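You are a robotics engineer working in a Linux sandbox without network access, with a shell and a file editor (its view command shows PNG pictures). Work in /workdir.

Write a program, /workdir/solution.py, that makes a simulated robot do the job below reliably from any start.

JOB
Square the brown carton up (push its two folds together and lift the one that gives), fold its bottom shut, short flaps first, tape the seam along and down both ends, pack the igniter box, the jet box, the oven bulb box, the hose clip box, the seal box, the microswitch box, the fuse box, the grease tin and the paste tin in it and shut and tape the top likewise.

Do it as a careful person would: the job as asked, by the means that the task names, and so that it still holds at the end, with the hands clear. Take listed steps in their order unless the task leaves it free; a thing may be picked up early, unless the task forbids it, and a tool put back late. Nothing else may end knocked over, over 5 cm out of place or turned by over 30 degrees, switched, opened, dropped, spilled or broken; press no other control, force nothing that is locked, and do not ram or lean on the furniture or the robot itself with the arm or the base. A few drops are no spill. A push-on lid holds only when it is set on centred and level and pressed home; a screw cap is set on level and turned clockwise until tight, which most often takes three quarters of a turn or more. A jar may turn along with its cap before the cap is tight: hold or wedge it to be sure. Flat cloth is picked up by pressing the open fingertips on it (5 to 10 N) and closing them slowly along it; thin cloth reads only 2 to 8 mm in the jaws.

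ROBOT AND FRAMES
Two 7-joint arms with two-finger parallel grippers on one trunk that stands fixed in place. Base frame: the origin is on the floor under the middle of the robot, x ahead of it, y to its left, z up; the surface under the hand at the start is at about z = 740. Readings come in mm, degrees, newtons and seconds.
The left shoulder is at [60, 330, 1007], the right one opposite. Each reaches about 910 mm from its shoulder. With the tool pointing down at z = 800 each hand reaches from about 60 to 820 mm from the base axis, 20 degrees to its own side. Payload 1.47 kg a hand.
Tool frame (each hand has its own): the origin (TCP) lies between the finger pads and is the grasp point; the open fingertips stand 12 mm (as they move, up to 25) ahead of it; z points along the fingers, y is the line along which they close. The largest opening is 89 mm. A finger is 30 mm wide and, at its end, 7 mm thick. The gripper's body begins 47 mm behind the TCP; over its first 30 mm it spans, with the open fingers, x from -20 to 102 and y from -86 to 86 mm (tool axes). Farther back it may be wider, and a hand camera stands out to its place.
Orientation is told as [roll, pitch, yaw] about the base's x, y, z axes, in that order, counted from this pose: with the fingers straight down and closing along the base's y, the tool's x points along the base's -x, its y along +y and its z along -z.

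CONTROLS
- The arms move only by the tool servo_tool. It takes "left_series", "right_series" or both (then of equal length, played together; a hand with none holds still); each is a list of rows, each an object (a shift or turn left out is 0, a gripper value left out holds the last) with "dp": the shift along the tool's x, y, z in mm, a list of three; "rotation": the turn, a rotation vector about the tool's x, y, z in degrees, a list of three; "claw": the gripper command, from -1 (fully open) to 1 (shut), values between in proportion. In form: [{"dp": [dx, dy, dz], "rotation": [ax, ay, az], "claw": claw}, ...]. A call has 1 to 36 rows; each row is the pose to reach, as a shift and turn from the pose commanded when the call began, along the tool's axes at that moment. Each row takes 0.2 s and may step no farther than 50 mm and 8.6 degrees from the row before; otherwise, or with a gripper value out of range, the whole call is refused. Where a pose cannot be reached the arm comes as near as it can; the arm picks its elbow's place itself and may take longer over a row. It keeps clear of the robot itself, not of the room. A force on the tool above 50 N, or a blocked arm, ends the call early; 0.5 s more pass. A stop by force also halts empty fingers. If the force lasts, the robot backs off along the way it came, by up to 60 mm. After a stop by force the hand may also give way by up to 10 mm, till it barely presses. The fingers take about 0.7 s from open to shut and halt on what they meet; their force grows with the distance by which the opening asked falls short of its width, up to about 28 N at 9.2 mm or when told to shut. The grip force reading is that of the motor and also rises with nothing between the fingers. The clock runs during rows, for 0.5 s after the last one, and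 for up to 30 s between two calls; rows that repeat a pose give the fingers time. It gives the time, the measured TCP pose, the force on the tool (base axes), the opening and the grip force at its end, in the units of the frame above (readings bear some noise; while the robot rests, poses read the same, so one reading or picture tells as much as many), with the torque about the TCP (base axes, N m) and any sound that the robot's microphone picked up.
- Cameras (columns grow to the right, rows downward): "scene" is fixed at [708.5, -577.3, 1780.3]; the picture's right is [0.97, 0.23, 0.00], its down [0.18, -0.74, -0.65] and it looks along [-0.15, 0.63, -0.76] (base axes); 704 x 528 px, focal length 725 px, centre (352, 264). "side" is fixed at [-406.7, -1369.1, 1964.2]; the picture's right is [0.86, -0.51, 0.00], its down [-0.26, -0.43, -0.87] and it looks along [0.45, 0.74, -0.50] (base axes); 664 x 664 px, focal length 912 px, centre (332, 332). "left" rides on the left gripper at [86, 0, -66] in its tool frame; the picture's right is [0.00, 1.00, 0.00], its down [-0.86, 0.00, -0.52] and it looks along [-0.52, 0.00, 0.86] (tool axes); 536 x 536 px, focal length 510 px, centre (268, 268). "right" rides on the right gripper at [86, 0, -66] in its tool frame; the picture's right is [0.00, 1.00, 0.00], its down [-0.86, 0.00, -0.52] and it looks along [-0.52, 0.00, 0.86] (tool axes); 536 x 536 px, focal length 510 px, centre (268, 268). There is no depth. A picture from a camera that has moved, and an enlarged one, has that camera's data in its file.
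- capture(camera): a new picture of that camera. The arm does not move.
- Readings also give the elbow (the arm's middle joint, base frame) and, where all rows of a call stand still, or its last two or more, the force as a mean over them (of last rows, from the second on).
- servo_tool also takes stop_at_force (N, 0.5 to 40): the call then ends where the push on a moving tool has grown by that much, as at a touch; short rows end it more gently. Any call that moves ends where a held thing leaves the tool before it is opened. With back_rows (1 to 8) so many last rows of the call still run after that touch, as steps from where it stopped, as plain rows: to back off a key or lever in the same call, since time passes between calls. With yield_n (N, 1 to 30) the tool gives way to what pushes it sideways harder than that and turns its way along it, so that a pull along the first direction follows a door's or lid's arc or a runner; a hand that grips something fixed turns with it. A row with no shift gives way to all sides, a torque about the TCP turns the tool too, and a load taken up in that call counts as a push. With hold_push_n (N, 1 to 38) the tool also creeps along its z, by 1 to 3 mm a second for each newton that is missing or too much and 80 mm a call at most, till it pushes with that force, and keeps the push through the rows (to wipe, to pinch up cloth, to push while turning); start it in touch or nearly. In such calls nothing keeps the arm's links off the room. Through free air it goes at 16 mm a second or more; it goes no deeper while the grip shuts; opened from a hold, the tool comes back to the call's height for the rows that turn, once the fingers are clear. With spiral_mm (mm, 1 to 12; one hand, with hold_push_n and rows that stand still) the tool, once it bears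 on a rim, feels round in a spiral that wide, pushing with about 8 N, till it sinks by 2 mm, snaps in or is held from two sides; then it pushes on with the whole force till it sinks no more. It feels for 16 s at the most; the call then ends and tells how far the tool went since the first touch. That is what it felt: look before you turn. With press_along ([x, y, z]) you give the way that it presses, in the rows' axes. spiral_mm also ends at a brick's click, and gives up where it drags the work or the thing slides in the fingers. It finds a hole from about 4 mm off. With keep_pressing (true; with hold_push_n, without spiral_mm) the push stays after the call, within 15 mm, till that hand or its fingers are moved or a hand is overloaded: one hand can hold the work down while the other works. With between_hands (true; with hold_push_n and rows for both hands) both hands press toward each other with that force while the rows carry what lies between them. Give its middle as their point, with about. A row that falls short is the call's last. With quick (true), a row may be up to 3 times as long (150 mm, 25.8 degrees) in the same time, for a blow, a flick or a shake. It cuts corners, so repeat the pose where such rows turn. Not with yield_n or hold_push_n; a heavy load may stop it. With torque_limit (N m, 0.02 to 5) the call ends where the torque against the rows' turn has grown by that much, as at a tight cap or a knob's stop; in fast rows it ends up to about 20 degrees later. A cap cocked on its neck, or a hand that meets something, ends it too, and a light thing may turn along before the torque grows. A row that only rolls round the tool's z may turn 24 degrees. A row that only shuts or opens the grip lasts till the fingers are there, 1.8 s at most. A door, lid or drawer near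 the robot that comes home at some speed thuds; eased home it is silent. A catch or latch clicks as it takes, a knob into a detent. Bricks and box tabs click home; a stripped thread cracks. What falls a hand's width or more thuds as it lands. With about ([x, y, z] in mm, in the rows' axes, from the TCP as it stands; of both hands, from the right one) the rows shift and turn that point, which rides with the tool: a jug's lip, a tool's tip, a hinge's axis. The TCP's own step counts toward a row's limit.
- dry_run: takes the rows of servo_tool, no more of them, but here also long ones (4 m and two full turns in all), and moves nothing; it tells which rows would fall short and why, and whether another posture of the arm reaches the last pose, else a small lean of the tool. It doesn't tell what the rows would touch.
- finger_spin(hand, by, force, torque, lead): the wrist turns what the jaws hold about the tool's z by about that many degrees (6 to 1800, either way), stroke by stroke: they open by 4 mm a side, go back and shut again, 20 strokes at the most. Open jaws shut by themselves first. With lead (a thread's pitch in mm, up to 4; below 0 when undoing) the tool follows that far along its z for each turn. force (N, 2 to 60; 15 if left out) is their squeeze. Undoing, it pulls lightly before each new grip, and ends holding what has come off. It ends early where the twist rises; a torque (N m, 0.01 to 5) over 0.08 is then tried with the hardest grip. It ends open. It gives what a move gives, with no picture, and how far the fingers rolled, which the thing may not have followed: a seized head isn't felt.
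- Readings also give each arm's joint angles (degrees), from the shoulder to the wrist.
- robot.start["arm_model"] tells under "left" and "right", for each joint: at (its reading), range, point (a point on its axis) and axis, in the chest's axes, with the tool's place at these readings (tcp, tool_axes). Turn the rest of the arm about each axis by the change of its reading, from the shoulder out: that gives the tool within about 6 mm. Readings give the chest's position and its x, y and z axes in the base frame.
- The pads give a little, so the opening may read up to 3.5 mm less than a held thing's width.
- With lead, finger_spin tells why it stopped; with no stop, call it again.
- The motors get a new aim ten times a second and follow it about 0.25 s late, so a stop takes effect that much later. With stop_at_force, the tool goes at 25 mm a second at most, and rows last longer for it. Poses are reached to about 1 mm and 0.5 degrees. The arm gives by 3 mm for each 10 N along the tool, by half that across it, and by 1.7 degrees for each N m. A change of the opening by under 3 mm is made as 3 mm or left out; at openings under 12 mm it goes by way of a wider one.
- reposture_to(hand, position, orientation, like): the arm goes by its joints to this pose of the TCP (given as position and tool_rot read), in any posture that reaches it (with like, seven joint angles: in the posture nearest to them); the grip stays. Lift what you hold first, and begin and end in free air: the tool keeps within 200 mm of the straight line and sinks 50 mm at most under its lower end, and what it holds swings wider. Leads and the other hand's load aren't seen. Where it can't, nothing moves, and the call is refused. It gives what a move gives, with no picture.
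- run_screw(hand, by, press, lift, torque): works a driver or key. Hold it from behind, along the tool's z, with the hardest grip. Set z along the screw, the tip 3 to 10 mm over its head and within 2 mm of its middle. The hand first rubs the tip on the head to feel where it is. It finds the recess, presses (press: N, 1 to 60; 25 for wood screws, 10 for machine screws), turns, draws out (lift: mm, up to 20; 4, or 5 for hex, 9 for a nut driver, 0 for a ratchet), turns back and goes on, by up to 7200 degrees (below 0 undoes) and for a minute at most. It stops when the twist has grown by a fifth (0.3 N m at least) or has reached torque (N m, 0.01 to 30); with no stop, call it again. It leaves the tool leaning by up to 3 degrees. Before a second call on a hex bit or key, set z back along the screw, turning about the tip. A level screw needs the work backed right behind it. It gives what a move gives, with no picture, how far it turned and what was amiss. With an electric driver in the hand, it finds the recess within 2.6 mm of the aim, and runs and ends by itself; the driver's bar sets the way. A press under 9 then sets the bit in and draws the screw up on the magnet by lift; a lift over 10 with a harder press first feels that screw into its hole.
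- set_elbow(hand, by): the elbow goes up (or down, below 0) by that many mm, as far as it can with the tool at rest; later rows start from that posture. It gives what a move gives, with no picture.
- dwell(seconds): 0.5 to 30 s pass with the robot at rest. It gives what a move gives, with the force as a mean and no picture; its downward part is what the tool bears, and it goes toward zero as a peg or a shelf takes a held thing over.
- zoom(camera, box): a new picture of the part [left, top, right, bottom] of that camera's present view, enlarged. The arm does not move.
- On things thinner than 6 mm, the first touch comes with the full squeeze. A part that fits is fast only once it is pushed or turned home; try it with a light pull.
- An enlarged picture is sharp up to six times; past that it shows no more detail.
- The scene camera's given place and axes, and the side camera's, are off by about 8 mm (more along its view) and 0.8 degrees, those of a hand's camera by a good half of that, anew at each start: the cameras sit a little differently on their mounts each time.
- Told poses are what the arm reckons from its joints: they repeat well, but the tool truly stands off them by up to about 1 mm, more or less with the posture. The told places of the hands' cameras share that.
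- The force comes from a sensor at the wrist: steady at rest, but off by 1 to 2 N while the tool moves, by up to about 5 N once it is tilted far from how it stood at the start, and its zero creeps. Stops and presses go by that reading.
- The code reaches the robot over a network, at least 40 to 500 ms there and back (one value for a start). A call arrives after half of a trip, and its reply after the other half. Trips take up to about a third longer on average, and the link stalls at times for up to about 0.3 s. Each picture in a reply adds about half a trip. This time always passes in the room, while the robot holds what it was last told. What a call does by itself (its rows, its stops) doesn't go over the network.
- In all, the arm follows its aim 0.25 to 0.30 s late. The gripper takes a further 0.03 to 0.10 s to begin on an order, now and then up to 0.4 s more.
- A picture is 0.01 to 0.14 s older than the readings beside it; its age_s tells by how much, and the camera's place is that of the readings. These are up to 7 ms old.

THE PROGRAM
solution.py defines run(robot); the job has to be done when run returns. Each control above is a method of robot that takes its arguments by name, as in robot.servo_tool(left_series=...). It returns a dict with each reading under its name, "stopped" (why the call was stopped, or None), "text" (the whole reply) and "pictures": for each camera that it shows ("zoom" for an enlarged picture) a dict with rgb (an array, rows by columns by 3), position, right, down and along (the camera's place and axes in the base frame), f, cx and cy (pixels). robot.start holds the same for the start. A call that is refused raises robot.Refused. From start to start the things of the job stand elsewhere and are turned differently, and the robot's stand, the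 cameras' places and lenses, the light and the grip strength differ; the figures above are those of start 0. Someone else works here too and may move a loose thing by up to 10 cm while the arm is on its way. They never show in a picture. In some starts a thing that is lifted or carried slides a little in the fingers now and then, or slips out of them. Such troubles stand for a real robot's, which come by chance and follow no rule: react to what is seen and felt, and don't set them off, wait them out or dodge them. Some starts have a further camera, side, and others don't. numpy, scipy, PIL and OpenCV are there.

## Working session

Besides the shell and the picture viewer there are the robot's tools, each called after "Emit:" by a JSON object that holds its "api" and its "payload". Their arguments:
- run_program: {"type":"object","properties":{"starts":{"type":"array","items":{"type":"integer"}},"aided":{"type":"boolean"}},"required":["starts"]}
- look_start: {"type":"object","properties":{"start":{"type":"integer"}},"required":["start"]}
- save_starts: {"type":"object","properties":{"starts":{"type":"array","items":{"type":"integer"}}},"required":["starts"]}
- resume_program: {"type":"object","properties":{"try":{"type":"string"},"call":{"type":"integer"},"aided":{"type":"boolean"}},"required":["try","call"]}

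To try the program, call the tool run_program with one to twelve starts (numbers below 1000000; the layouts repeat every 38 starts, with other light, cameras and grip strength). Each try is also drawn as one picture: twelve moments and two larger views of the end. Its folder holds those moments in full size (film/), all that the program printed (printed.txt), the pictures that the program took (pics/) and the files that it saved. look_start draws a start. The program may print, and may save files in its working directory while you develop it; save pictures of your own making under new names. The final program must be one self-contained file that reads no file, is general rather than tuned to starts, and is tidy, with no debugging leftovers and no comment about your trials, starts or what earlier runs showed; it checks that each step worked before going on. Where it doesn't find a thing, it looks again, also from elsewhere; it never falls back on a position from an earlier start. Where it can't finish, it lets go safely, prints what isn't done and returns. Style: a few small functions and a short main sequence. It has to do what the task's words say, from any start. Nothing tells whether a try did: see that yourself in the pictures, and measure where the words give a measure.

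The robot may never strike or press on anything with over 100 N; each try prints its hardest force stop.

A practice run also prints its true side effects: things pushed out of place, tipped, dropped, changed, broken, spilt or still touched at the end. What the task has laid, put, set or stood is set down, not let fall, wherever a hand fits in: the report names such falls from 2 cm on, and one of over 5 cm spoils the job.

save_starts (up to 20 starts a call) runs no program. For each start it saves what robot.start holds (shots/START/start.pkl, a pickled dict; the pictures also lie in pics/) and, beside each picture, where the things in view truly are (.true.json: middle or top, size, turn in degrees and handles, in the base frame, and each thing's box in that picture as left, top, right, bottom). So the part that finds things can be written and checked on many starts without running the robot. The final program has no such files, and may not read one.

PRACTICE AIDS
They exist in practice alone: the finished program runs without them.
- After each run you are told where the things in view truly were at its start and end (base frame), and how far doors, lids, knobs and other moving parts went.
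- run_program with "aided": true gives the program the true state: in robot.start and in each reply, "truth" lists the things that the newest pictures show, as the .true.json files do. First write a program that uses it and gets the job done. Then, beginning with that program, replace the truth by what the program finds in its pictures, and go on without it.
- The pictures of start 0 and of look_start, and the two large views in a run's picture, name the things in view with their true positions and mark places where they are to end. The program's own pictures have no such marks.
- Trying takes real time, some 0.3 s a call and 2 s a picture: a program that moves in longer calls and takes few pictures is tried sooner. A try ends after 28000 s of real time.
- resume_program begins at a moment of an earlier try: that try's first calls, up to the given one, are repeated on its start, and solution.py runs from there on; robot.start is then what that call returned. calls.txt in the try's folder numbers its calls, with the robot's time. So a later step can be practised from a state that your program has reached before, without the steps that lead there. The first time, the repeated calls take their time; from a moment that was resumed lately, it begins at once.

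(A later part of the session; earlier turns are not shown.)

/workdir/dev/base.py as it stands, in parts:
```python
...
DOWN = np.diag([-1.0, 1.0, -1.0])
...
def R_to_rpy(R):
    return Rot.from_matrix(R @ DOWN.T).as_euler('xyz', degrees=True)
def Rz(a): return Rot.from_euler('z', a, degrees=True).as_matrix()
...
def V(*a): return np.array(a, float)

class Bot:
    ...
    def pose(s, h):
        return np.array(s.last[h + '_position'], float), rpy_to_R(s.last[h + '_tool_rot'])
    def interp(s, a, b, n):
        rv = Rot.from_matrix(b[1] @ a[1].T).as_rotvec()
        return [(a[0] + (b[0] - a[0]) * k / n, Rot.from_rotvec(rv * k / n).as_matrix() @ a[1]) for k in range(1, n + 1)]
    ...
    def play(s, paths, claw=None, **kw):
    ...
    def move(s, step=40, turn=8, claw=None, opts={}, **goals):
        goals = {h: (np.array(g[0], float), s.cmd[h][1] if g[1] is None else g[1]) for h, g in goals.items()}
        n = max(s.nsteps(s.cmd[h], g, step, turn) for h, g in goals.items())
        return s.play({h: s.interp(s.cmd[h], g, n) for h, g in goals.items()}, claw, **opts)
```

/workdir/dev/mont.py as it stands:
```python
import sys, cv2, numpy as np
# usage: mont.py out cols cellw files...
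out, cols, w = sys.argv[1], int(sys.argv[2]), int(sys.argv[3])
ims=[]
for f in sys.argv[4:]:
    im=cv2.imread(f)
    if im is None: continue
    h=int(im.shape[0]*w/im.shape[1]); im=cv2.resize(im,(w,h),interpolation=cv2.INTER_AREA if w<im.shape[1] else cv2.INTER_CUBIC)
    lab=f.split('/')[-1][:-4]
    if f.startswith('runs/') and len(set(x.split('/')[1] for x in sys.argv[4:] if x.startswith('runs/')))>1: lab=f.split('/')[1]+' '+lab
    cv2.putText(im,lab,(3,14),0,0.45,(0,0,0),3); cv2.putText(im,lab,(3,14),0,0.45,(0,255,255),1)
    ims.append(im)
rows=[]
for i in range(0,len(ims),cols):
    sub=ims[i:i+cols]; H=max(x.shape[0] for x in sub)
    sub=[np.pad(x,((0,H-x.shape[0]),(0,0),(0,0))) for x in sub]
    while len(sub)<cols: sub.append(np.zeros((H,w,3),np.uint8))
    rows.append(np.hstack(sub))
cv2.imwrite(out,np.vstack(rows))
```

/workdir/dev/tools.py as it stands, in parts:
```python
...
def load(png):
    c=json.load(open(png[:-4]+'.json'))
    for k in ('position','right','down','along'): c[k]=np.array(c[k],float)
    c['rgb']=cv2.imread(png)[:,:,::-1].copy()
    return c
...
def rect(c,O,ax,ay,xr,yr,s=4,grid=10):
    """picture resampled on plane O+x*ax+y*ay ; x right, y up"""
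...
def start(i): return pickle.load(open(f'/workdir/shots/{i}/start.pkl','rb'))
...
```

View /workdir/v/a.png

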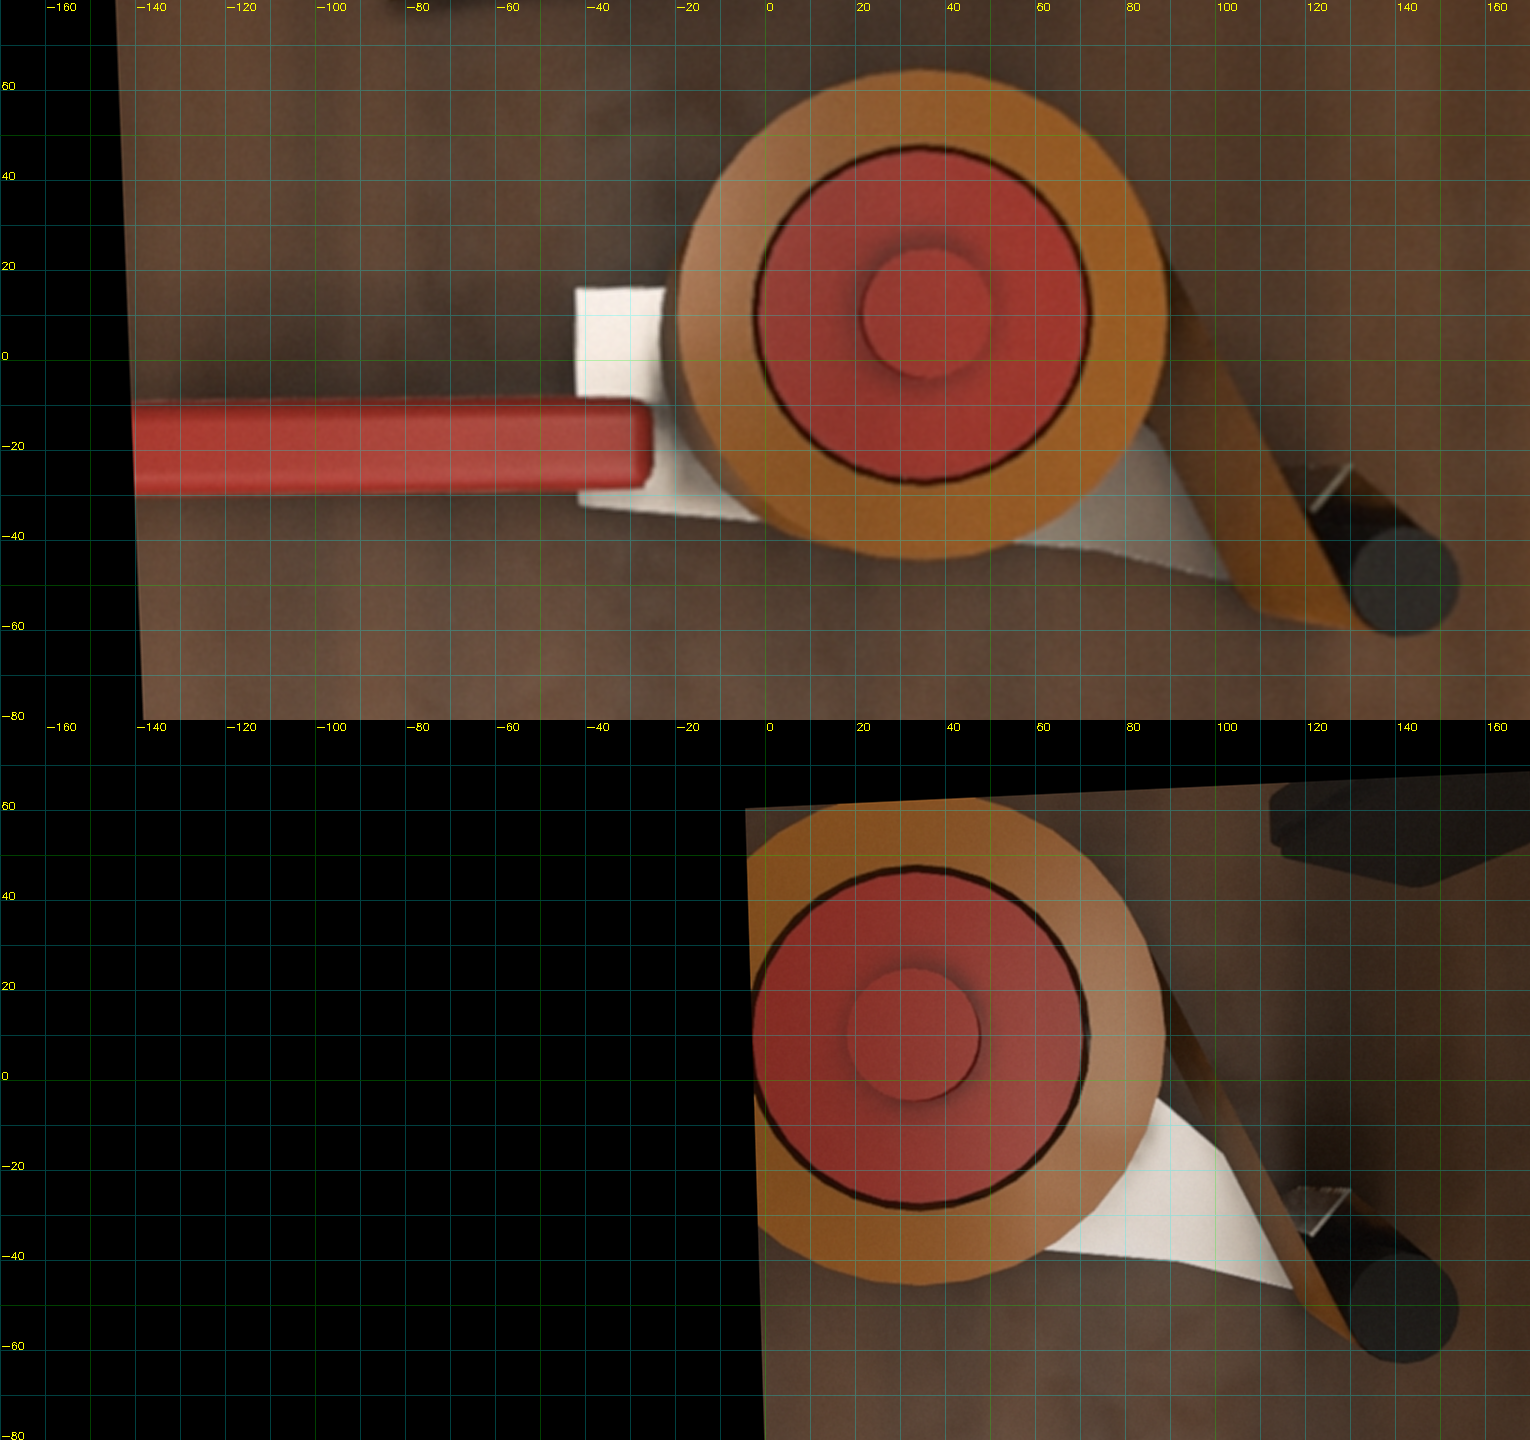

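```bash
cd /workdir; cat >> dev/base.py <<'EOF'

class Arm:
    """Forward and inverse kinematics from the robot's own arm model."""
    def __init__(s, start, hand):
        m = start['arm_model'][hand]
        s.at = np.array(m['at']); s.lim = np.array(m['range'])
        s.pt = np.array(m['point']) + start['chest position']
        s.ax = np.array(m['axis']); s.ax /= np.linalg.norm(s.ax, axis=1)[:, None]
        s.tcp = np.array(m['tcp']) + start['chest position']
        s.R = Rot.from_matrix(np.array(m['tool_axes']).T).as_matrix()
    def fk(s, q):
        Ms = Rot.from_rotvec(s.ax * np.radians(q - s.at)[:, None]).as_matrix()
        R, t, pts, axs = np.eye(3), np.zeros(3), [], []
        for M, p, a in zip(Ms, s.pt, s.ax):
            pts.append(R @ p + t); axs.append(R @ a)
            t = t + R @ (p - M @ p); R = R @ M
        return R @ s.tcp + t, R @ s.R, np.array(pts), np.array(axs)
    def ik(s, pose, q, margin=3, iters=60):
        q = np.array(q, float)
        for _ in range(iters):
            p, R, pts, axs = s.fk(q)
            e = np.r_[(pose[0] - p) / 300, Rot.from_matrix(pose[1] @ R.T).as_rotvec()]
            if np.linalg.norm(e) < 1e-3: return q, True
            J = np.vstack([np.cross(axs, p - pts).T / 300, axs.T])
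            w = np.ones(7)
            for _ in range(3):
                Jw = J * w
                dq = np.degrees(w * (Jw.T @ np.linalg.solve(Jw @ Jw.T + 1e-3 * np.eye(6), e)))
                stuck = ((q + dq < s.lim[:, 0] + margin) & (dq < 0)) | ((q + dq > s.lim[:, 1] - margin) & (dq > 0))
                if not (stuck & (w == 1)).any(): break
                w[stuck] = 0.1
            q = np.clip(q + dq * min(1, 20 / np.abs(dq).max()), s.lim[:, 0] + margin, s.lim[:, 1] - margin)
        return q, False

CAM_AT = V(86, 0, -66)
CAM_AXES = np.c_[V(0, 1, 0), V(-0.8564, 0, -0.5163), V(-0.5163, 0, 0.8564)]
def unit(v): return np.asarray(v, float) / np.linalg.norm(v)
def look_pose(cam, target, up):
    al = unit(target - cam); right = unit(np.cross(al, up))
    R = Rot.from_matrix(np.c_[right, np.cross(al, right), al] @ CAM_AXES.T).as_matrix()
    return cam - R @ CAM_AT, R
def tool(z, x):
    z = unit(z); x = unit(x - z * (np.dot(x, z)))
    return np.c_[x, np.cross(z, x), z]
EOF
python3 - <<'EOF'
import sys; sys.path.insert(0,'dev')
from tools import *; from base import *
s=start(0)
A={h:Arm(s,h) for h in ('left','right')}
p,R,_,_=A['right'].fk(np.array([39.1, 14.5, 5.2, 103.5, -38.8, 42.1, -111.1])); print(p,R_to_rpy(R))
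p,R,_,_=A['right'].fk(np.array([-40.9, 101.8, 129.1, 97.6, -90.0, 129.7, -175.3])); print(p,R_to_rpy(R))
for up in (V(0,0,1),V(0,0,-1),V(1,0,0),V(-1,0,0)):
    P=look_pose(V(480,-150,980),V(480,250,980),up); print(P[0],R_to_rpy(P[1]), A['right'].ik(P,A['right'].at))
for y in (0,90,-90): print(A['left'].ik((V(480,250,900),Rz(y)@DOWN),A['left'].at))
EOF
```

```text
[559.37704697  59.58192894 999.35496148] [  0.03850522 -35.05504076  -0.28426513]
[ 563.65815252 -255.32995638  944.46164178] [ 6.95980868  0.19347296 50.3254716 ]
[480.         -49.07512632 940.42513584] [-180.           58.91538099   90.        ] (array([ -43.68527534,   62.26051109,   51.12543851,  122.58493123,
         76.70686278,   80.12328064, -163.10067421]), True)
[ 480.          -49.07512632 1019.57486416] [-6.36110936e-15 -5.89153810e+01  9.00000000e+01] (array([ 126.72496886, -113.        ,  -63.56006902,  129.48270477,
        -79.39036646,   70.42869698, -172.        ]), False)
[440.42513584 -49.07512632 980.        ] [-90.           0.         148.91538099] (array([ -92.76917917, -113.        ,   85.54842163,  149.76881304,
         25.6358298 ,  -92.        , -148.47788554]), False)
[519.57486416 -49.07512632 980.        ] [90.          0.         31.08461901] (array([ -46.11292238,  104.05378752,   96.61469796,   95.20364168,
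        -15.75531779,   73.86878561, -172.        ]), True)
(array([-73.26193203, -20.75902138,  80.33311245, 131.06838137,
        25.17652303,  55.31017073, 171.42507594]), True)
(array([-110.55129599, -113.        ,   52.79559825,  125.77960236,
         89.93798504,  134.21041155,  172.        ]), False)
(array([-35.69513328,  -4.41635334,  45.98179936, 132.07479605,
         4.08361298,  51.06713736,  97.62632365]), True)
```

```bash
cd /workdir; cat dev/base.py > solution.py; cat >> solution.py <<'EOF'

def run(robot):
    b = Bot(robot)
    P = look_pose(V(480,-190,1040),V(480,250,1040),V(0,0,1))
    r = robot.reposture_to(hand='right', position=P[0].tolist(), orientation=R_to_rpy(P[1]).tolist(), like=[-43,62,51,122,76,80,-163])
    print(r['text']); b.last = r; b.cmd['right'] = b.pose('right')
    r = b.move(left=(V(500, 200, 1000), DOWN))
    r = robot.capture(camera='right'); robot.capture(camera='scene')
    r = b.move(left=(V(480, 200, 1000), Rz(-90)@DOWN))
    for c in (-1, -0.3, 0, 0.3, 1):
        r = b.play({'left':[b.cmd['left']]*5}, claw={'left':c}); print(c, r['left_position'], r['left_grip_width'], r['left_grasp_force'])
        r = robot.capture(camera='right'); robot.capture(camera='left')
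    r = b.move(left=(V(500, 200, 1000), DOWN))
    r = robot.capture(camera='right')
EOF
```

```text
(no output)
```

Emit:
{"api": "run_program", "payload": {"starts": [0], "aided": true}}

```text
start 0: the program crashed; ended at 0 s after 1 calls; force stops 0; side effects: none; picture: runs/005_start0/film.png
truly, at the start (base frame, mm): brown carton middle [531.0, 194.0, 742.0], turned -84.0 degrees; igniter box middle [415.0, 498.0, 758.0], turned 102.0 degrees; brown carton inside top [486.0, 189.0, 818.0], turned -84.0 degrees; jet box middle [410.0, 366.0, 754.0], turned -19.0 degrees; oven bulb box middle [585.0, 366.0, 757.0], turned 128.0 degrees; hose clip box middle [502.0, 397.0, 756.0], turned 27.0 degrees; seal box middle [772.0, 372.0, 753.0], turned -25.0 degrees; microswitch box middle [759.0, 484.0, 755.0], turned 145.0 degrees; fuse box middle [678.0, 444.0, 752.0], turned 139.0 degrees; grease tin middle [735.0, 207.0, 756.0], turned 112.0 degrees; paste tin middle [697.0, 341.0, 756.0], turned 111.0 degrees; brown carton back bottom flap middle [458.0, 35.0, 751.0], turned to 0.0 degrees (shut 90.0, open 0.0); brown carton right bottom flap middle [466.0, 1.0, 744.0], turned to -0.0 degrees (shut 90.0, open 0.0); brown carton back wall middle [547.0, 45.0, 751.0], turned to 178.0 degrees (shut 90.0, open 0.0); brown carton right wall middle [550.0, 10.0, 744.0], turned to 2.0 degrees (shut 90.0, open 0.0); brown carton back top flap middle [635.0, 54.0, 751.0], turned to 0.0 degrees (shut 90.0, open 0.0)
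truly, at the end (base frame, mm): brown carton middle [531.0, 194.0, 742.0], turned -84.0 degrees; igniter box middle [415.0, 498.0, 758.0], turned 102.0 degrees; brown carton inside top [486.0, 189.0, 818.0], turned -84.0 degrees; jet box middle [410.0, 366.0, 754.0], turned -19.0 degrees; oven bulb box middle [585.0, 366.0, 757.0], turned 128.0 degrees; hose clip box middle [502.0, 397.0, 756.0], turned 27.0 degrees; seal box middle [772.0, 372.0, 753.0], turned -25.0 degrees; microswitch box middle [759.0, 484.0, 755.0], turned 145.0 degrees; fuse box middle [678.0, 444.0, 752.0], turned 139.0 degrees; grease tin middle [735.0, 207.0, 756.0], turned 112.0 degrees; paste tin middle [697.0, 341.0, 756.0], turned 111.0 degrees; brown carton back bottom flap middle [458.0, 35.0, 751.0], turned to 0.0 degrees (shut 90.0, open 0.0); brown carton right bottom flap middle [466.0, 1.0, 744.0], turned to -0.0 degrees (shut 90.0, open 0.0); brown carton back wall middle [547.0, 45.0, 751.0], turned to 178.0 degrees (shut 90.0, open 0.0); brown carton right wall middle [550.0, 10.0, 744.0], turned to 2.0 degrees (shut 90.0, open 0.0); brown carton back top flap middle [635.0, 54.0, 751.0], turned to 0.0 degrees (shut 90.0, open 0.0)
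truly, parts that move: brown carton back bottom flap turns from 90 (shut) to 0 (open) degrees: 0 at the start, 0 to 0 on the way, 0 at the end; brown carton right bottom flap turns from 90 (shut) to 0 (open) degrees: -0 at the start, -0 to -0 on the way, -0 at the end; brown carton back wall turns from 90 (shut) to 0 (open) degrees: 178 at the start, 178 to 178 on the way, 178 at the end; brown carton right wall turns from 90 (shut) to 0 (open) degrees: 2 at the start, 2 to 2 on the way, 2 at the end; brown carton back top flap turns from 90 (shut) to 0 (open) degrees: 0 at the start, 0 to 0 on the way, 0 at the end
Traceback (most recent call last):
  File "solution.py", line 96, in run
    r = robot.reposture_to(hand='right', position=P[0].tolist(), orientation=R_to_rpy(P[1]).tolist(), like=[-43,62,51,122,76,80,-163])
Refused: it found no way there; nothing moved
```

```bash
cd /workdir; python3 - <<'EOF'
s=open('solution.py').read()
a=s.index("    r = robot.reposture_to"); b=s.index("    r = b.move(left=(V(500")
s=s[:a]+"    b.move(right=(V(480,-150,1000), Rz(-90)@DOWN))\n    r = b.move(right=P); print(r['text'])\n"+s[b:]
open('solution.py','w').write(s)
EOF
```

```text
(no output)
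```

Emit:
{"api": "run_program", "payload": {"starts": [0], "aided": true}}

```text
start 0: the program ran to its end; ended at 30 s after 23 calls; force stops 0; side effects: none; picture: runs/006_start0/film.png
truly, at the start (base frame, mm): brown carton middle [531.0, 194.0, 742.0], turned -84.0 degrees; igniter box middle [415.0, 498.0, 758.0], turned 102.0 degrees; brown carton inside top [486.0, 189.0, 818.0], turned -84.0 degrees; jet box middle [410.0, 366.0, 754.0], turned -19.0 degrees; oven bulb box middle [585.0, 366.0, 757.0], turned 128.0 degrees; hose clip box middle [502.0, 397.0, 756.0], turned 27.0 degrees; seal box middle [772.0, 372.0, 753.0], turned -25.0 degrees; microswitch box middle [759.0, 484.0, 755.0], turned 145.0 degrees; fuse box middle [678.0, 444.0, 752.0], turned 139.0 degrees; grease tin middle [735.0, 207.0, 756.0], turned 112.0 degrees; paste tin middle [697.0, 341.0, 756.0], turned 111.0 degrees; brown carton back bottom flap middle [458.0, 35.0, 751.0], turned to 0.0 degrees (shut 90.0, open 0.0); brown carton right bottom flap middle [466.0, 1.0, 744.0], turned to -0.0 degrees (shut 90.0, open 0.0); brown carton back wall middle [547.0, 45.0, 751.0], turned to 178.0 degrees (shut 90.0, open 0.0); brown carton right wall middle [550.0, 10.0, 744.0], turned to 2.0 degrees (shut 90.0, open 0.0); brown carton back top flap middle [635.0, 54.0, 751.0], turned to 0.0 degrees (shut 90.0, open 0.0)
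truly, at the end (base frame, mm): igniter box middle [415.0, 498.0, 758.0], turned 102.0 degrees; brown carton inside top [486.0, 189.0, 818.0], turned -84.0 degrees; jet box middle [410.0, 366.0, 754.0], turned -19.0 degrees; oven bulb box middle [585.0, 366.0, 757.0], turned 128.0 degrees; hose clip box middle [502.0, 397.0, 756.0], turned 27.0 degrees; seal box middle [772.0, 372.0, 753.0], turned -25.0 degrees; microswitch box middle [759.0, 484.0, 755.0], turned 145.0 degrees; fuse box middle [678.0, 444.0, 752.0], turned 139.0 degrees; grease tin middle [735.0, 207.0, 756.0], turned 112.0 degrees; paste tin middle [697.0, 341.0, 756.0], turned 111.0 degrees; red tape gun middle [514.0, -174.0, 769.0], turned -2.0 degrees; brown carton left wall middle [527.0, 229.0, 748.0], turned to 2.0 degrees (shut 90.0, open 0.0); brown carton left bottom flap middle [442.0, 220.0, 748.0], turned to 0.0 degrees (shut 90.0, open 0.0); brown carton front bottom flap middle [442.0, 184.0, 742.0], turned to 0.0 degrees (shut 90.0, open 0.0); brown carton right bottom flap middle [466.0, 1.0, 744.0], turned to -0.0 degrees (shut 90.0, open 0.0); brown carton left top flap middle [611.0, 238.0, 748.0], turned to 0.0 degrees (shut 90.0, open 0.0)
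truly, parts that move: brown carton back bottom flap turns from 90 (shut) to 0 (open) degrees: 0 at the start, 0 to 0 on the way, 0 at the end; brown carton right bottom flap turns from 90 (shut) to 0 (open) degrees: -0 at the start, -0 to -0 on the way, -0 at the end; brown carton back wall turns from 90 (shut) to 0 (open) degrees: 178 at the start, 178 to 178 on the way, 178 at the end; brown carton right wall turns from 90 (shut) to 0 (open) degrees: 2 at the start, 2 to 2 on the way, 2 at the end; brown carton back top flap turns from 90 (shut) to 0 (open) degrees: 0 at the start, 0 to 0 on the way, 0 at the end; brown carton left wall turns from 90 (shut) to 0 (open) degrees: 2 at the start, 2 to 2 on the way, 2 at the end; brown carton left bottom flap turns from 90 (shut) to 0 (open) degrees: 0 at the start, 0 to 0 on the way, 0 at the end; brown carton front bottom flap turns from 90 (shut) to 0 (open) degrees: 0 at the start, 0 to 0 on the way, 0 at the end
time_s: 7.8
left_position: [449.0, 457.0, 1032.2]
left_tool_rot: [0.3, 0.0, -0.1]
left_wrist_force: [-0.2, 0.2, 0.4]
left_torque: [-0.03, -0.03, 0.0]
left_grip_width: 88.8
left_grasp_force: 0.0
left_joint angles: [-57.3, -16.8, 34.7, 120.2, 9.6, 73.8, 153.4]
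left_elbow: [62.1, 276.8, 1300.1]
right_position: [479.8, -88.3, 1000.3]
right_tool_rot: [179.9, 59.2, 89.8]
right_wrist_force: [-0.7, -0.7, -0.4]
right_torque: [-0.01, 0.06, -0.09]
right_grip_width: 88.8
right_grasp_force: 0.1
right_joint angles: [10.3, 32.2, -11.7, 128.4, 104.8, 124.3, -155.6]
right_elbow: [257.8, -305.0, 1227.0]
right joints allow a turn about the tool's z of: [330.0, -20.0]
chest position: [-0.1, -0.0, 1007.0]
chest axes: [[1.0, 0.0, 0.0], [0.0, 1.0, 0.0], [0.0, 0.0, 1.0]]
-1 [479.9, 199.5, 1000.3] 88.8 0.0
-0.3 [479.9, 199.4, 1000.3] 57.9 0.1
0 [479.9, 199.5, 1000.3] 44.0 0.0
0.3 [479.9, 199.5, 1000.3] 30.7 0.1
1 [479.9, 199.5, 1000.3] 0.0 23.0
```

```bash
cd /workdir; ls runs/006_start0/pics/*_right.png; python3 - <<'EOF'
import sys; sys.path.insert(0,'dev')
from tools import *
fs=sorted(glob.glob('runs/006_start0/pics/*_right.png'))[1:]
ims=[]
for i,f in enumerate(fs):
    c=load(f); O=[500,199.5,1000] if i in (0,6) else [480,199.5,1000]
    ims.append(rect(c,O,[1,0,0],[0,0,1],(-130,100) if i in (0,6) else (-115,115),(-40,230),2.4))
cv2.imwrite('v/a.png',np.vstack([np.hstack([ims[0],ims[6],ims[1]]),np.hstack([ims[2],ims[3],ims[5]])]))
EOF
```

```text
runs/006_start0/pics/000_right.png
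runs/006_start0/pics/005_right.png
runs/006_start0/pics/009_right.png
runs/006_start0/pics/013_right.png
runs/006_start0/pics/016_right.png
runs/006_start0/pics/020_right.png
runs/006_start0/pics/023_right.png
runs/006_start0/pics/027_right.png
```

View /workdir/v/a.png

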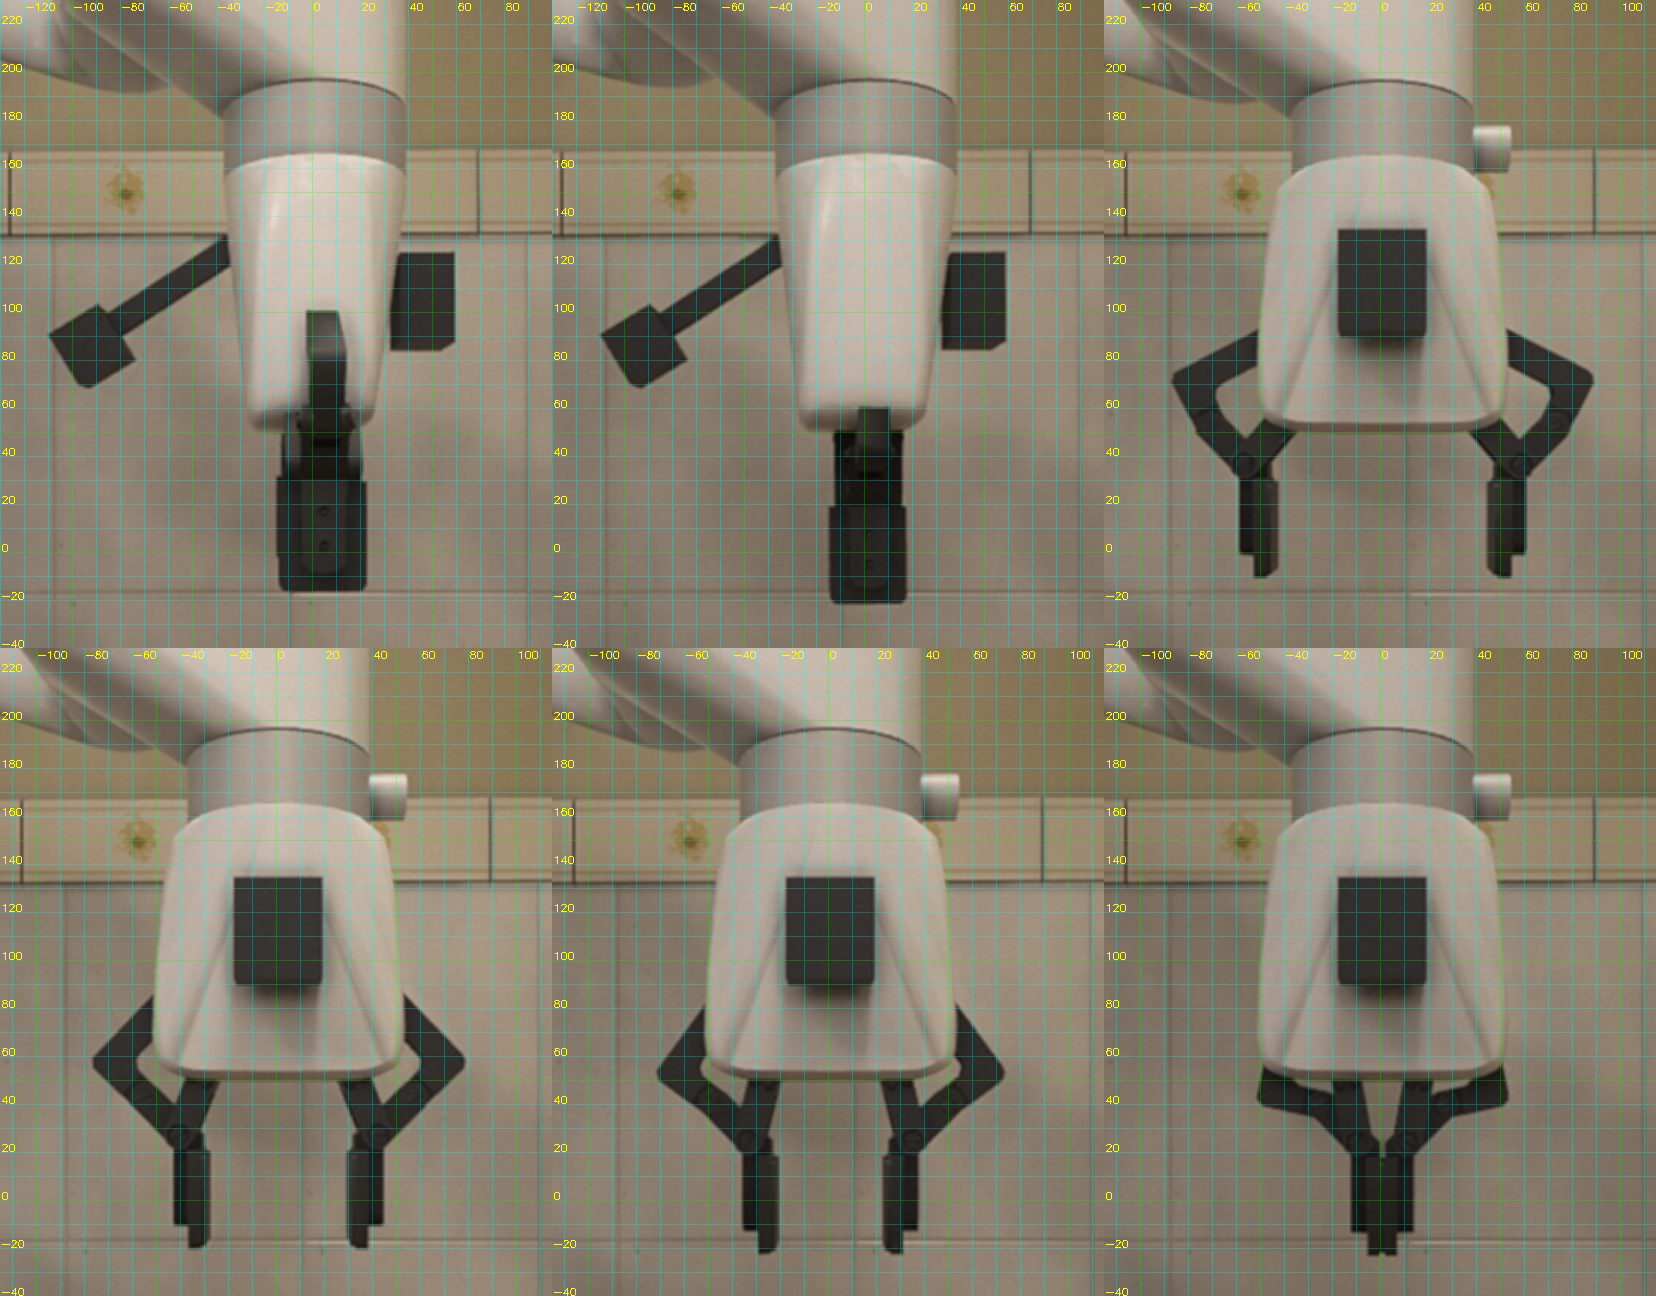

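```bash
cd /workdir; cat >> dev/base.py <<'EOF'

Z = V(0, 0, 1)
def rot(axis, deg): return Rot.from_rotvec(unit(axis) * np.radians(deg)).as_matrix()
def tip_z(w): return np.interp(w, [0, 30, 44, 58, 75, 89], [24.5, 24.3, 23, 21, 17, 12])
def claw_for(w): return float(np.clip(1 - w / 44.5, -1, 1))
def at(point, R, local): return np.asarray(point, float) - R @ np.asarray(local, float), R
def T(r): return {t['name'].replace('brown carton ', ''): t for t in r['truth']}
def show(r, tag=''):
    t = T(r)
    s = ' '.join(f"{k.replace('bottom','b').replace('top','t').replace(' flap','').replace(' ','_')}={v['now']:.0f}" for k, v in t.items() if 'now' in v)
    c = t.get('brown carton')
    f = lambda h: f"{h[0].upper()} {r[h+'_position']} F{r[h+'_wrist_force']}" if h+'_position' in r else ''
    print(tag, f('left'), f('right'), '|', s, c and (c['centre'], c['yaw'], c['tilt']))
EOF
cat dev/base.py > solution.py; cat >> solution.py <<'EOF'

def run(robot):
    b = Bot(robot)
    c = T(robot.start)['brown carton']
    e = Rz(c['yaw']) @ V(1,0,0); a = np.cross(Z, e)
    O = V(*c['centre'][:2], 740) - 110 * e
    w = 50; tz = tip_z(w)
    def L(p, tilt): return at(p, tool(-Z*np.cos(np.radians(tilt)) + e*np.sin(np.radians(tilt)), -e), V(-15,0,tz))
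    def R(p, tilt): return at(p, tool(-Z*np.cos(np.radians(tilt)) - e*np.sin(np.radians(tilt)), e), V(-15,0,tz))
    cl = {'left': claw_for(w), 'right': claw_for(w)}
    b.move(right=(V(500,-100,1000), Rz(-140)@DOWN), claw=cl)
    b.move(left=L(O - 8*e + 150*Z, 0), right=R(O + 380*e + 150*Z, 0)); print(b.last['text'])
    b.move(left=L(O - 8*e + 20*Z, 0), right=R(O + 380*e + 20*Z, 0), step=25)
    robot.capture(camera='left'); robot.capture(camera='right'); robot.capture(camera='scene')
    r = b.move(left=L(O - 8*e - 5*Z, 0), step=3, opts=dict(stop_at_force=3)); show(r)
    r = b.move(right=R(O + 380*e - 5*Z, 0), step=3, opts=dict(stop_at_force=3)); show(r)
    b.move(left=L(O - 8*e + 1.5*Z, 0), right=R(O + 380*e + 1.5*Z, 0), step=25)
    r = b.move(left=L(O - 1*e + 1.5*Z, 0), step=3); show(r)
    r = b.move(right=R(O + 360*e + 1.5*Z, 0), step=1, opts=dict(stop_at_force=5)); show(r)
    p = b.cmd['right'][0] + b.cmd['right'][1] @ V(-15,0,tz)
    rad = (p - O) @ e - 220; print('rad', rad)
    for th in (5, 10, 15, 20, 30, 40, 50, 60, 70, 80, 90):
        t = np.radians(th); rr = rad - 1 - np.interp(th, [20, 60], [0, 15])
        q = O + e * (220 + rr * np.cos(t) + np.interp(th, [20,90], [0,2])) + Z * (1.5 + rr * np.sin(t))
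        r = b.move(right=R(q, np.interp(th, [10,60], [0,25])), left=L(O - e + Z*np.interp(th,[30,70],[1.5,15]), np.interp(th, [30,70], [0,25])), step=6)
        show(r, th)
        if th in (10, 30, 60, 90): show(robot.capture(camera='scene'), '   ')
    r = b.move(right=(b.cmd['right'][0] + 60*e, None), step=6); show(r)
    r = b.move(right=(b.cmd['right'][0] + 60*e + 60*Z, None), step=6); show(r)
    show(robot.capture(camera='scene'), '   ')
    robot.dwell(seconds=10)
    r = robot.capture(camera='scene'); show(r)
    for t in r['truth']:
        if 'carton' in t['name']: print(t)
EOF
```

```text
(no output)
```

Emit:
{"api": "run_program", "payload": {"starts": [0], "aided": true}}

```text
start 0: the program ran to its end; ended at 58 s after 31 calls; force stops 0; side effects: none; picture: runs/007_start0/film.png
truly, at the start (base frame, mm): brown carton middle [531.0, 194.0, 742.0], turned -84.0 degrees; igniter box middle [415.0, 498.0, 758.0], turned 102.0 degrees; brown carton inside top [486.0, 189.0, 818.0], turned -84.0 degrees; jet box middle [410.0, 366.0, 754.0], turned -19.0 degrees; oven bulb box middle [585.0, 366.0, 757.0], turned 128.0 degrees; hose clip box middle [502.0, 397.0, 756.0], turned 27.0 degrees; seal box middle [772.0, 372.0, 753.0], turned -25.0 degrees; microswitch box middle [759.0, 484.0, 755.0], turned 145.0 degrees; fuse box middle [678.0, 444.0, 752.0], turned 139.0 degrees; grease tin middle [735.0, 207.0, 756.0], turned 112.0 degrees; paste tin middle [697.0, 341.0, 756.0], turned 111.0 degrees; brown carton back bottom flap middle [458.0, 35.0, 751.0], turned to 0.0 degrees (shut 90.0, open 0.0); brown carton right bottom flap middle [466.0, 1.0, 744.0], turned to -0.0 degrees (shut 90.0, open 0.0); brown carton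 back wall middle [547.0, 45.0, 751.0], turned to 178.0 degrees (shut 90.0, open 0.0); brown carton right wall middle [550.0, 10.0, 744.0], turned to 2.0 degrees (shut 90.0, open 0.0); brown carton back top flap middle [635.0, 54.0, 751.0], turned to 0.0 degrees (shut 90.0, open 0.0)
truly, at the end (base frame, mm): brown carton middle [530.0, 206.0, 742.0], turned -84.0 degrees; igniter box middle [415.0, 498.0, 758.0], turned 102.0 degrees; brown carton inside top [485.0, 201.0, 818.0], turned -84.0 degrees; jet box middle [410.0, 366.0, 754.0], turned -19.0 degrees; oven bulb box middle [582.0, 377.0, 768.0], turned 154.0 degrees; hose clip box middle [502.0, 397.0, 756.0], turned 27.0 degrees; seal box middle [772.0, 372.0, 753.0], turned -25.0 degrees; microswitch box middle [759.0, 484.0, 755.0], turned 145.0 degrees; fuse box middle [678.0, 444.0, 752.0], turned 139.0 degrees; grease tin middle [735.0, 207.0, 756.0], turned 112.0 degrees; paste tin middle [697.0, 341.0, 756.0], turned 111.0 degrees; brown carton left wall middle [526.0, 240.0, 748.0], turned to 2.0 degrees (shut 90.0, open 0.0); brown carton left bottom flap middle [441.0, 231.0, 748.0], turned to 0.0 degrees (shut 90.0, open 0.0); brown carton left top flap middle [610.0, 250.0, 748.0], turned to 0.0 degrees (shut 90.0, open 0.0); brown carton front bottom flap middle [441.0, 196.0, 742.0], turned to 0.0 degrees (shut 90.0, open 0.0); brown carton front top flap middle [618.0, 215.0, 742.0], turned to 0.0 degrees (shut 90.0, open 0.0)
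truly, parts that move: brown carton back bottom flap turns from 90 (shut) to 0 (open) degrees: 0 at the start, 0 to 0 on the way, 0 at the end; brown carton right bottom flap turns from 90 (shut) to 0 (open) degrees: -0 at the start, -0 to -0 on the way, -0 at the end; brown carton back wall turns from 90 (shut) to 0 (open) degrees: 178 at the start, 178 to 178 on the way, 178 at the end; brown carton right wall turns from 90 (shut) to 0 (open) degrees: 2 at the start, 2 to 2 on the way, 2 at the end; brown carton back top flap turns from 90 (shut) to 0 (open) degrees: 0 at the start, 0 to 0 on the way, 0 at the end; brown carton left wall turns from 90 (shut) to 0 (open) degrees: 2 at the start, 2 to 2 on the way, 2 at the end; brown carton left top flap turns from 90 (shut) to 0 (open) degrees: 0 at the start, 0 to 0 on the way, 0 at the end; brown carton left bottom flap turns from 90 (shut) to 0 (open) degrees: 0 at the start, 0 to 0 on the way, 0 at the end
516.2, 328.1, 769.7] F[-0.3, 0.9, -1.1] R [548.6, 18.6, 871.1] F[0.1, -0.1, 0.2] | left_wall=2 left_b=0 left_t=0 back_wall=178 right_wall=2 ([530.0, 206.0, 742.0], -84.0, 0)
80 L [516.3, 328.0, 769.4] F[-0.6, 0.9, -1.0] R [546.8, 38.9, 877.5] F[0.0, -0.2, 0.0] | left_wall=2 left_b=0 left_t=0 back_wall=178 right_wall=2 ([530.0, 206.0, 742.0], -84.0, 0)
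90 L [516.3, 328.0, 769.4] F[-0.5, 0.9, -1.0] R [544.2, 60.1, 878.6] F[0.1, -0.4, -0.1] | left_wall=2 left_b=0 left_t=0 back_wall=178 right_wall=2 ([530.0, 206.0, 742.0], -84.0, 0)
      | left_wall=2 left_b=0 left_t=0 back_wall=178 right_wall=2 ([530.0, 206.0, 742.0], -84.0, 0)
 L [516.3, 328.0, 769.4] F[-0.6, 0.9, -1.2] R [550.3, 0.0, 879.2] F[0.1, -0.2, -0.1] | left_wall=2 left_b=0 left_t=0 right_wall=2 back_wall=178 ([530.0, 206.0, 742.0], -84.0, 0)
 L [516.4, 328.0, 769.3] F[-0.5, 1.0, -1.0] R [556.8, -59.4, 939.7] F[0.1, -0.1, -0.3] | left_wall=2 left_b=0 left_t=0 front_b=0 front_t=0 ([530.0, 206.0, 742.0], -84.0, 0)
      | left_wall=2 left_b=0 left_t=0 front_b=0 front_t=0 ([530.0, 206.0, 742.0], -84.0, 0)
   | left_wall=2 left_b=0 left_t=0 front_b=0 front_t=0 ([530.0, 206.0, 742.0], -84.0, 0)
{'name': 'brown carton', 'centre': [530.0, 206.0, 742.0], 'size': [220.0, 101.0, 4.0], 'yaw': -84.0, 'tilt': 0, 'foot_top_z': [740.0, 743.0]}
{'name': 'brown carton inside', 'top': [485.0, 201.0, 818.0], 'size': [208.0, 138.0], 'yaw': -84.0}
{'name': 'brown carton left wall', 'centre': [526.0, 240.0, 748.0], 'moves': 'turns', 'axis': [-0.99, -0.11, 0.0], 'pivot': [534.0, 166.0, 749.0], 'now': 2.0, 'shut_open': [90.0, 0.0]}
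{'name': 'brown carton left bottom flap', 'centre': [441.0, 231.0, 748.0], 'handles': [[414.0, 204.0, 749.0]], 'moves': 'turns', 'axis': [0.11, -0.99, 0.03], 'pivot': [479.0, 235.0, 748.0], 'now': 0.0, 'shut_open': [90.0, 0.0]}
{'name': 'brown carton left top flap', 'centre': [610.0, 250.0, 748.0], 'handles': [[640.0, 253.0, 748.0]], 'moves': 'turns', 'axis': [-0.11, 0.99, -0.03], 'pivot': [572.0, 245.0, 748.0], 'now': 0.0, 'shut_open': [90.0, 0.0]}
{'name': 'brown carton front bottom flap', 'centre': [441.0, 196.0, 742.0], 'handles': [[408.0, 228.0, 742.0]], 'moves': 'turns', 'axis': [-0.11, 0.99, 0.0], 'pivot': [479.0, 200.0, 742.0], 'now': 0.0, 'shut_open': [90.0, 0.0]}
{'name': 'brown carton front top flap', 'centre': [618.0, 215.0, 742.0], 'handles': [[647.0, 218.0, 742.0]], 'moves': 'turns', 'axis': [0.11, -0.99, 0.0], 'pivot': [580.0, 211.0, 742.0], 'now': 0.0, 'shut_open': [90.0, 0.0]}
```

```bash
cd /workdir; head -42 runs/007_start0/printed.txt | cut -c1-200; python3 dev/mont.py v/a.png 3 560 $(ls runs/007_start0/pics/*.png | tail -n +5 | head -6)
```

```text
time_s: 8.2
left_position: [517.1, 326.0, 912.4]
left_tool_rot: [-0.2, -0.1, -84.2]
left_wrist_force: [-0.3, 0.3, 0.3]
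left_torque: [-0.05, -0.04, 0.01]
left_grip_width: 88.8
left_grasp_force: 0.1
left_joint angles: [-40.9, 1.8, 41.6, 124.7, -1.4, 54.1, 97.3]
left_elbow: [120.0, 335.0, 1299.0]
right_position: [561.2, -89.6, 912.5]
right_tool_rot: [0.0, -0.1, 96.0]
right_wrist_force: [0.2, 0.4, 0.2]
right_torque: [-0.06, 0.02, 0.0]
right_grip_width: 49.9
right_grasp_force: 0.0
right_joint angles: [37.2, 19.6, -13.3, 101.4, 5.3, 59.6, 106.1]
right_elbow: [184.2, -251.1, 1265.9]
left joints allow a turn about the tool's z of: [270.0, -70.0]
right joints allow a turn about the tool's z of: [70.0, -290.0]
chest position: [-0.1, -0.0, 1007.0]
chest axes: [[1.0, 0.0, 0.0], [0.0, 1.0, 0.0], [0.0, 0.0, 1.0]]
stopped: stopped in row 3 (left hand): the force on the tool changed by as much as was asked; the commanded pose now lies on the row's line, as far along as the tool got
 L [518.9, 324.8, 784.3] F[-0.3, -0.2, 3.9] R [560.8, -89.8, 782.6] F[-0.1, -0.1, -0.2] | left_wall=2 right_wall=2 left_t=0 left_b=0 ([531.0, 194.0, 742.0], -84.0, 0)
stopped: stopped in row 9 (right hand): the force on the tool changed by as much as was asked; the commanded pose now lies on the row's line, as far along as the tool got
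 L [518.2, 325.9, 785.7] F[-0.4, 0.8, 2.8] R [561.5, -90.1, 763.0] F[-0.2, -0.2, 0.0] | right_wall=2 left_wall=2 right_t=-0 right_b=-0 ([531.0, 194.0, 742.0], -84.0, 0)
 L [516.6, 320.3, 764.6] F[-0.2, -0.2, 0.5] R [560.3, -89.4, 763.0] F[0.0, 0.2, -0.1] | left_wall=2 right_wall=2 left_b=0 left_t=0 ([531.0, 194.0, 742.0], -84.0, 0)
 L [516.6, 320.3, 764.6] F[-0.1, 0.0, 0.3] R [558.5, -69.3, 763.4] F[0.0, -0.2, 0.0] | left_wall=2 right_wall=2 left_b=0 left_t=0 ([530.0, 204.0, 742.0], -84.0, 0)
rad 140.00000000000006
5 L [516.6, 320.3, 764.5] F[-0.1, -0.1, 0.3] R [558.0, -68.1, 775.8] F[0.1, 0.1, -0.2] | left_wall=2 right_wall=2 left_b=0 left_t=0 ([530.0, 206.0, 742.0], -84.0, 0)
10 L [516.6, 320.3, 764.6] F[0.1, -0.3, 0.3] R [557.6, -65.8, 787.8] F[0.0, -0.2, -0.5] | left_wall=2 right_wall=2 left_b=0 left_t=0 ([530.0, 206.0, 742.0], -84.0, 0)
      | left_wall=2 right_wall=2 left_b=0 left_t=0 ([530.0, 206.0, 742.0], -84.0, 0)
15 L [516.6, 320.3, 764.6] F[0.0, 0.0, 0.4] R [557.1, -63.6, 799.4] F[-0.3, 0.3, -0.3] | left_wall=2 right_wall=2 left_b=0 left_t=0 ([530.0, 206.0, 742.0], -84.0, 0)
20 L [516.6, 320.3, 764.6] F[0.0, -0.1, 0.2] R [557.1, -61.7, 809.2] F[-0.2, 0.2, 0.0] | left_wall=2 right_wall=2 left_b=0 left_t=0 ([530.0, 206.0, 742.0], -84.0, 0)
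30 L [516.6, 320.3, 764.6] F[-0.3, -0.2, 0.3] R [555.8, -49.8, 827.9] F[0.0, 0.1, 0.1] | left_wall=2 right_wall=2 left_b=0 left_t=0 back_wall=178 ([530.0, 206.0, 742.0], -84.0, 0)
      | left_wall=2 right_wall=2 left_b=0 left_t=0 back_wall=178 ([530.0, 206.0, 742.0], -84.0, 0)
40 L [516.4, 322.3, 765.9] F[-0.4, 0.0, -0.4] R [554.2, -35.6, 843.5] F[-0.1, -0.2, -0.1] | left_wall=2 right_wall=2 left_b=0 left_t=0 back_wall=178 ([530.0, 206.0, 742.0], -84.0, 0)
50 L [517.0, 324.2, 767.2] F[-0.5, 0.1, -0.1] R [553.3, -19.2, 855.2] F[0.0, -0.5, -0.1] | left_wall=2 right_wall=2 left_b=0 left_t=0 back_wall=178 ([530.0, 206.0, 742.0], -84.0, 0)
60 L [516.5, 326.3, 769.2] F[0.1, 0.5, -0.3] R [550.9, -0.5, 862.8] F[0.1, -0.2, 0.1] | left_wall=2 right_wall=2 left_b=0 left_t=0 back_wall=178 ([530.0, 206.0, 742.0], -84.0, 0)
      | left_wall=2 right_wall=2 left_b=0 left_t=0 back_wall=178 ([530.0, 206.0, 742.0], -84.0, 0)
70 L [516.2, 328.1, 769.7] F[-0.3, 0.9, -1.1] R [548.6, 18.6, 871.1] F[0.1, -0.1, 0.2] | left_wall=2 left_b=0 left_t=0 back_wall=178 right_wall=2 ([530.0, 206.0, 742.0], -84.0, 0)
80 L [516.3, 328.0, 769.4] F[-0.6, 0.9, -1.0] R [546.8, 38.9, 877.5] F[0.0, -0.2, 0.0] | left_wall=2 left_b=0 left_t=0 back_wall=178 right_wall=2 ([530.0, 206.0, 742.0], -84.0, 0)
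90 L [516.3, 328.0, 769.4] F[-0.5, 0.9, -1.0] R [544.2, 60.1, 878.6] F[0.1, -0.4, -0.1] | left_wall=2 left_b=0 left_t=0 back_wall=178 right_wall=2 ([530.0, 206.0, 742.0], -84.0, 0)
```

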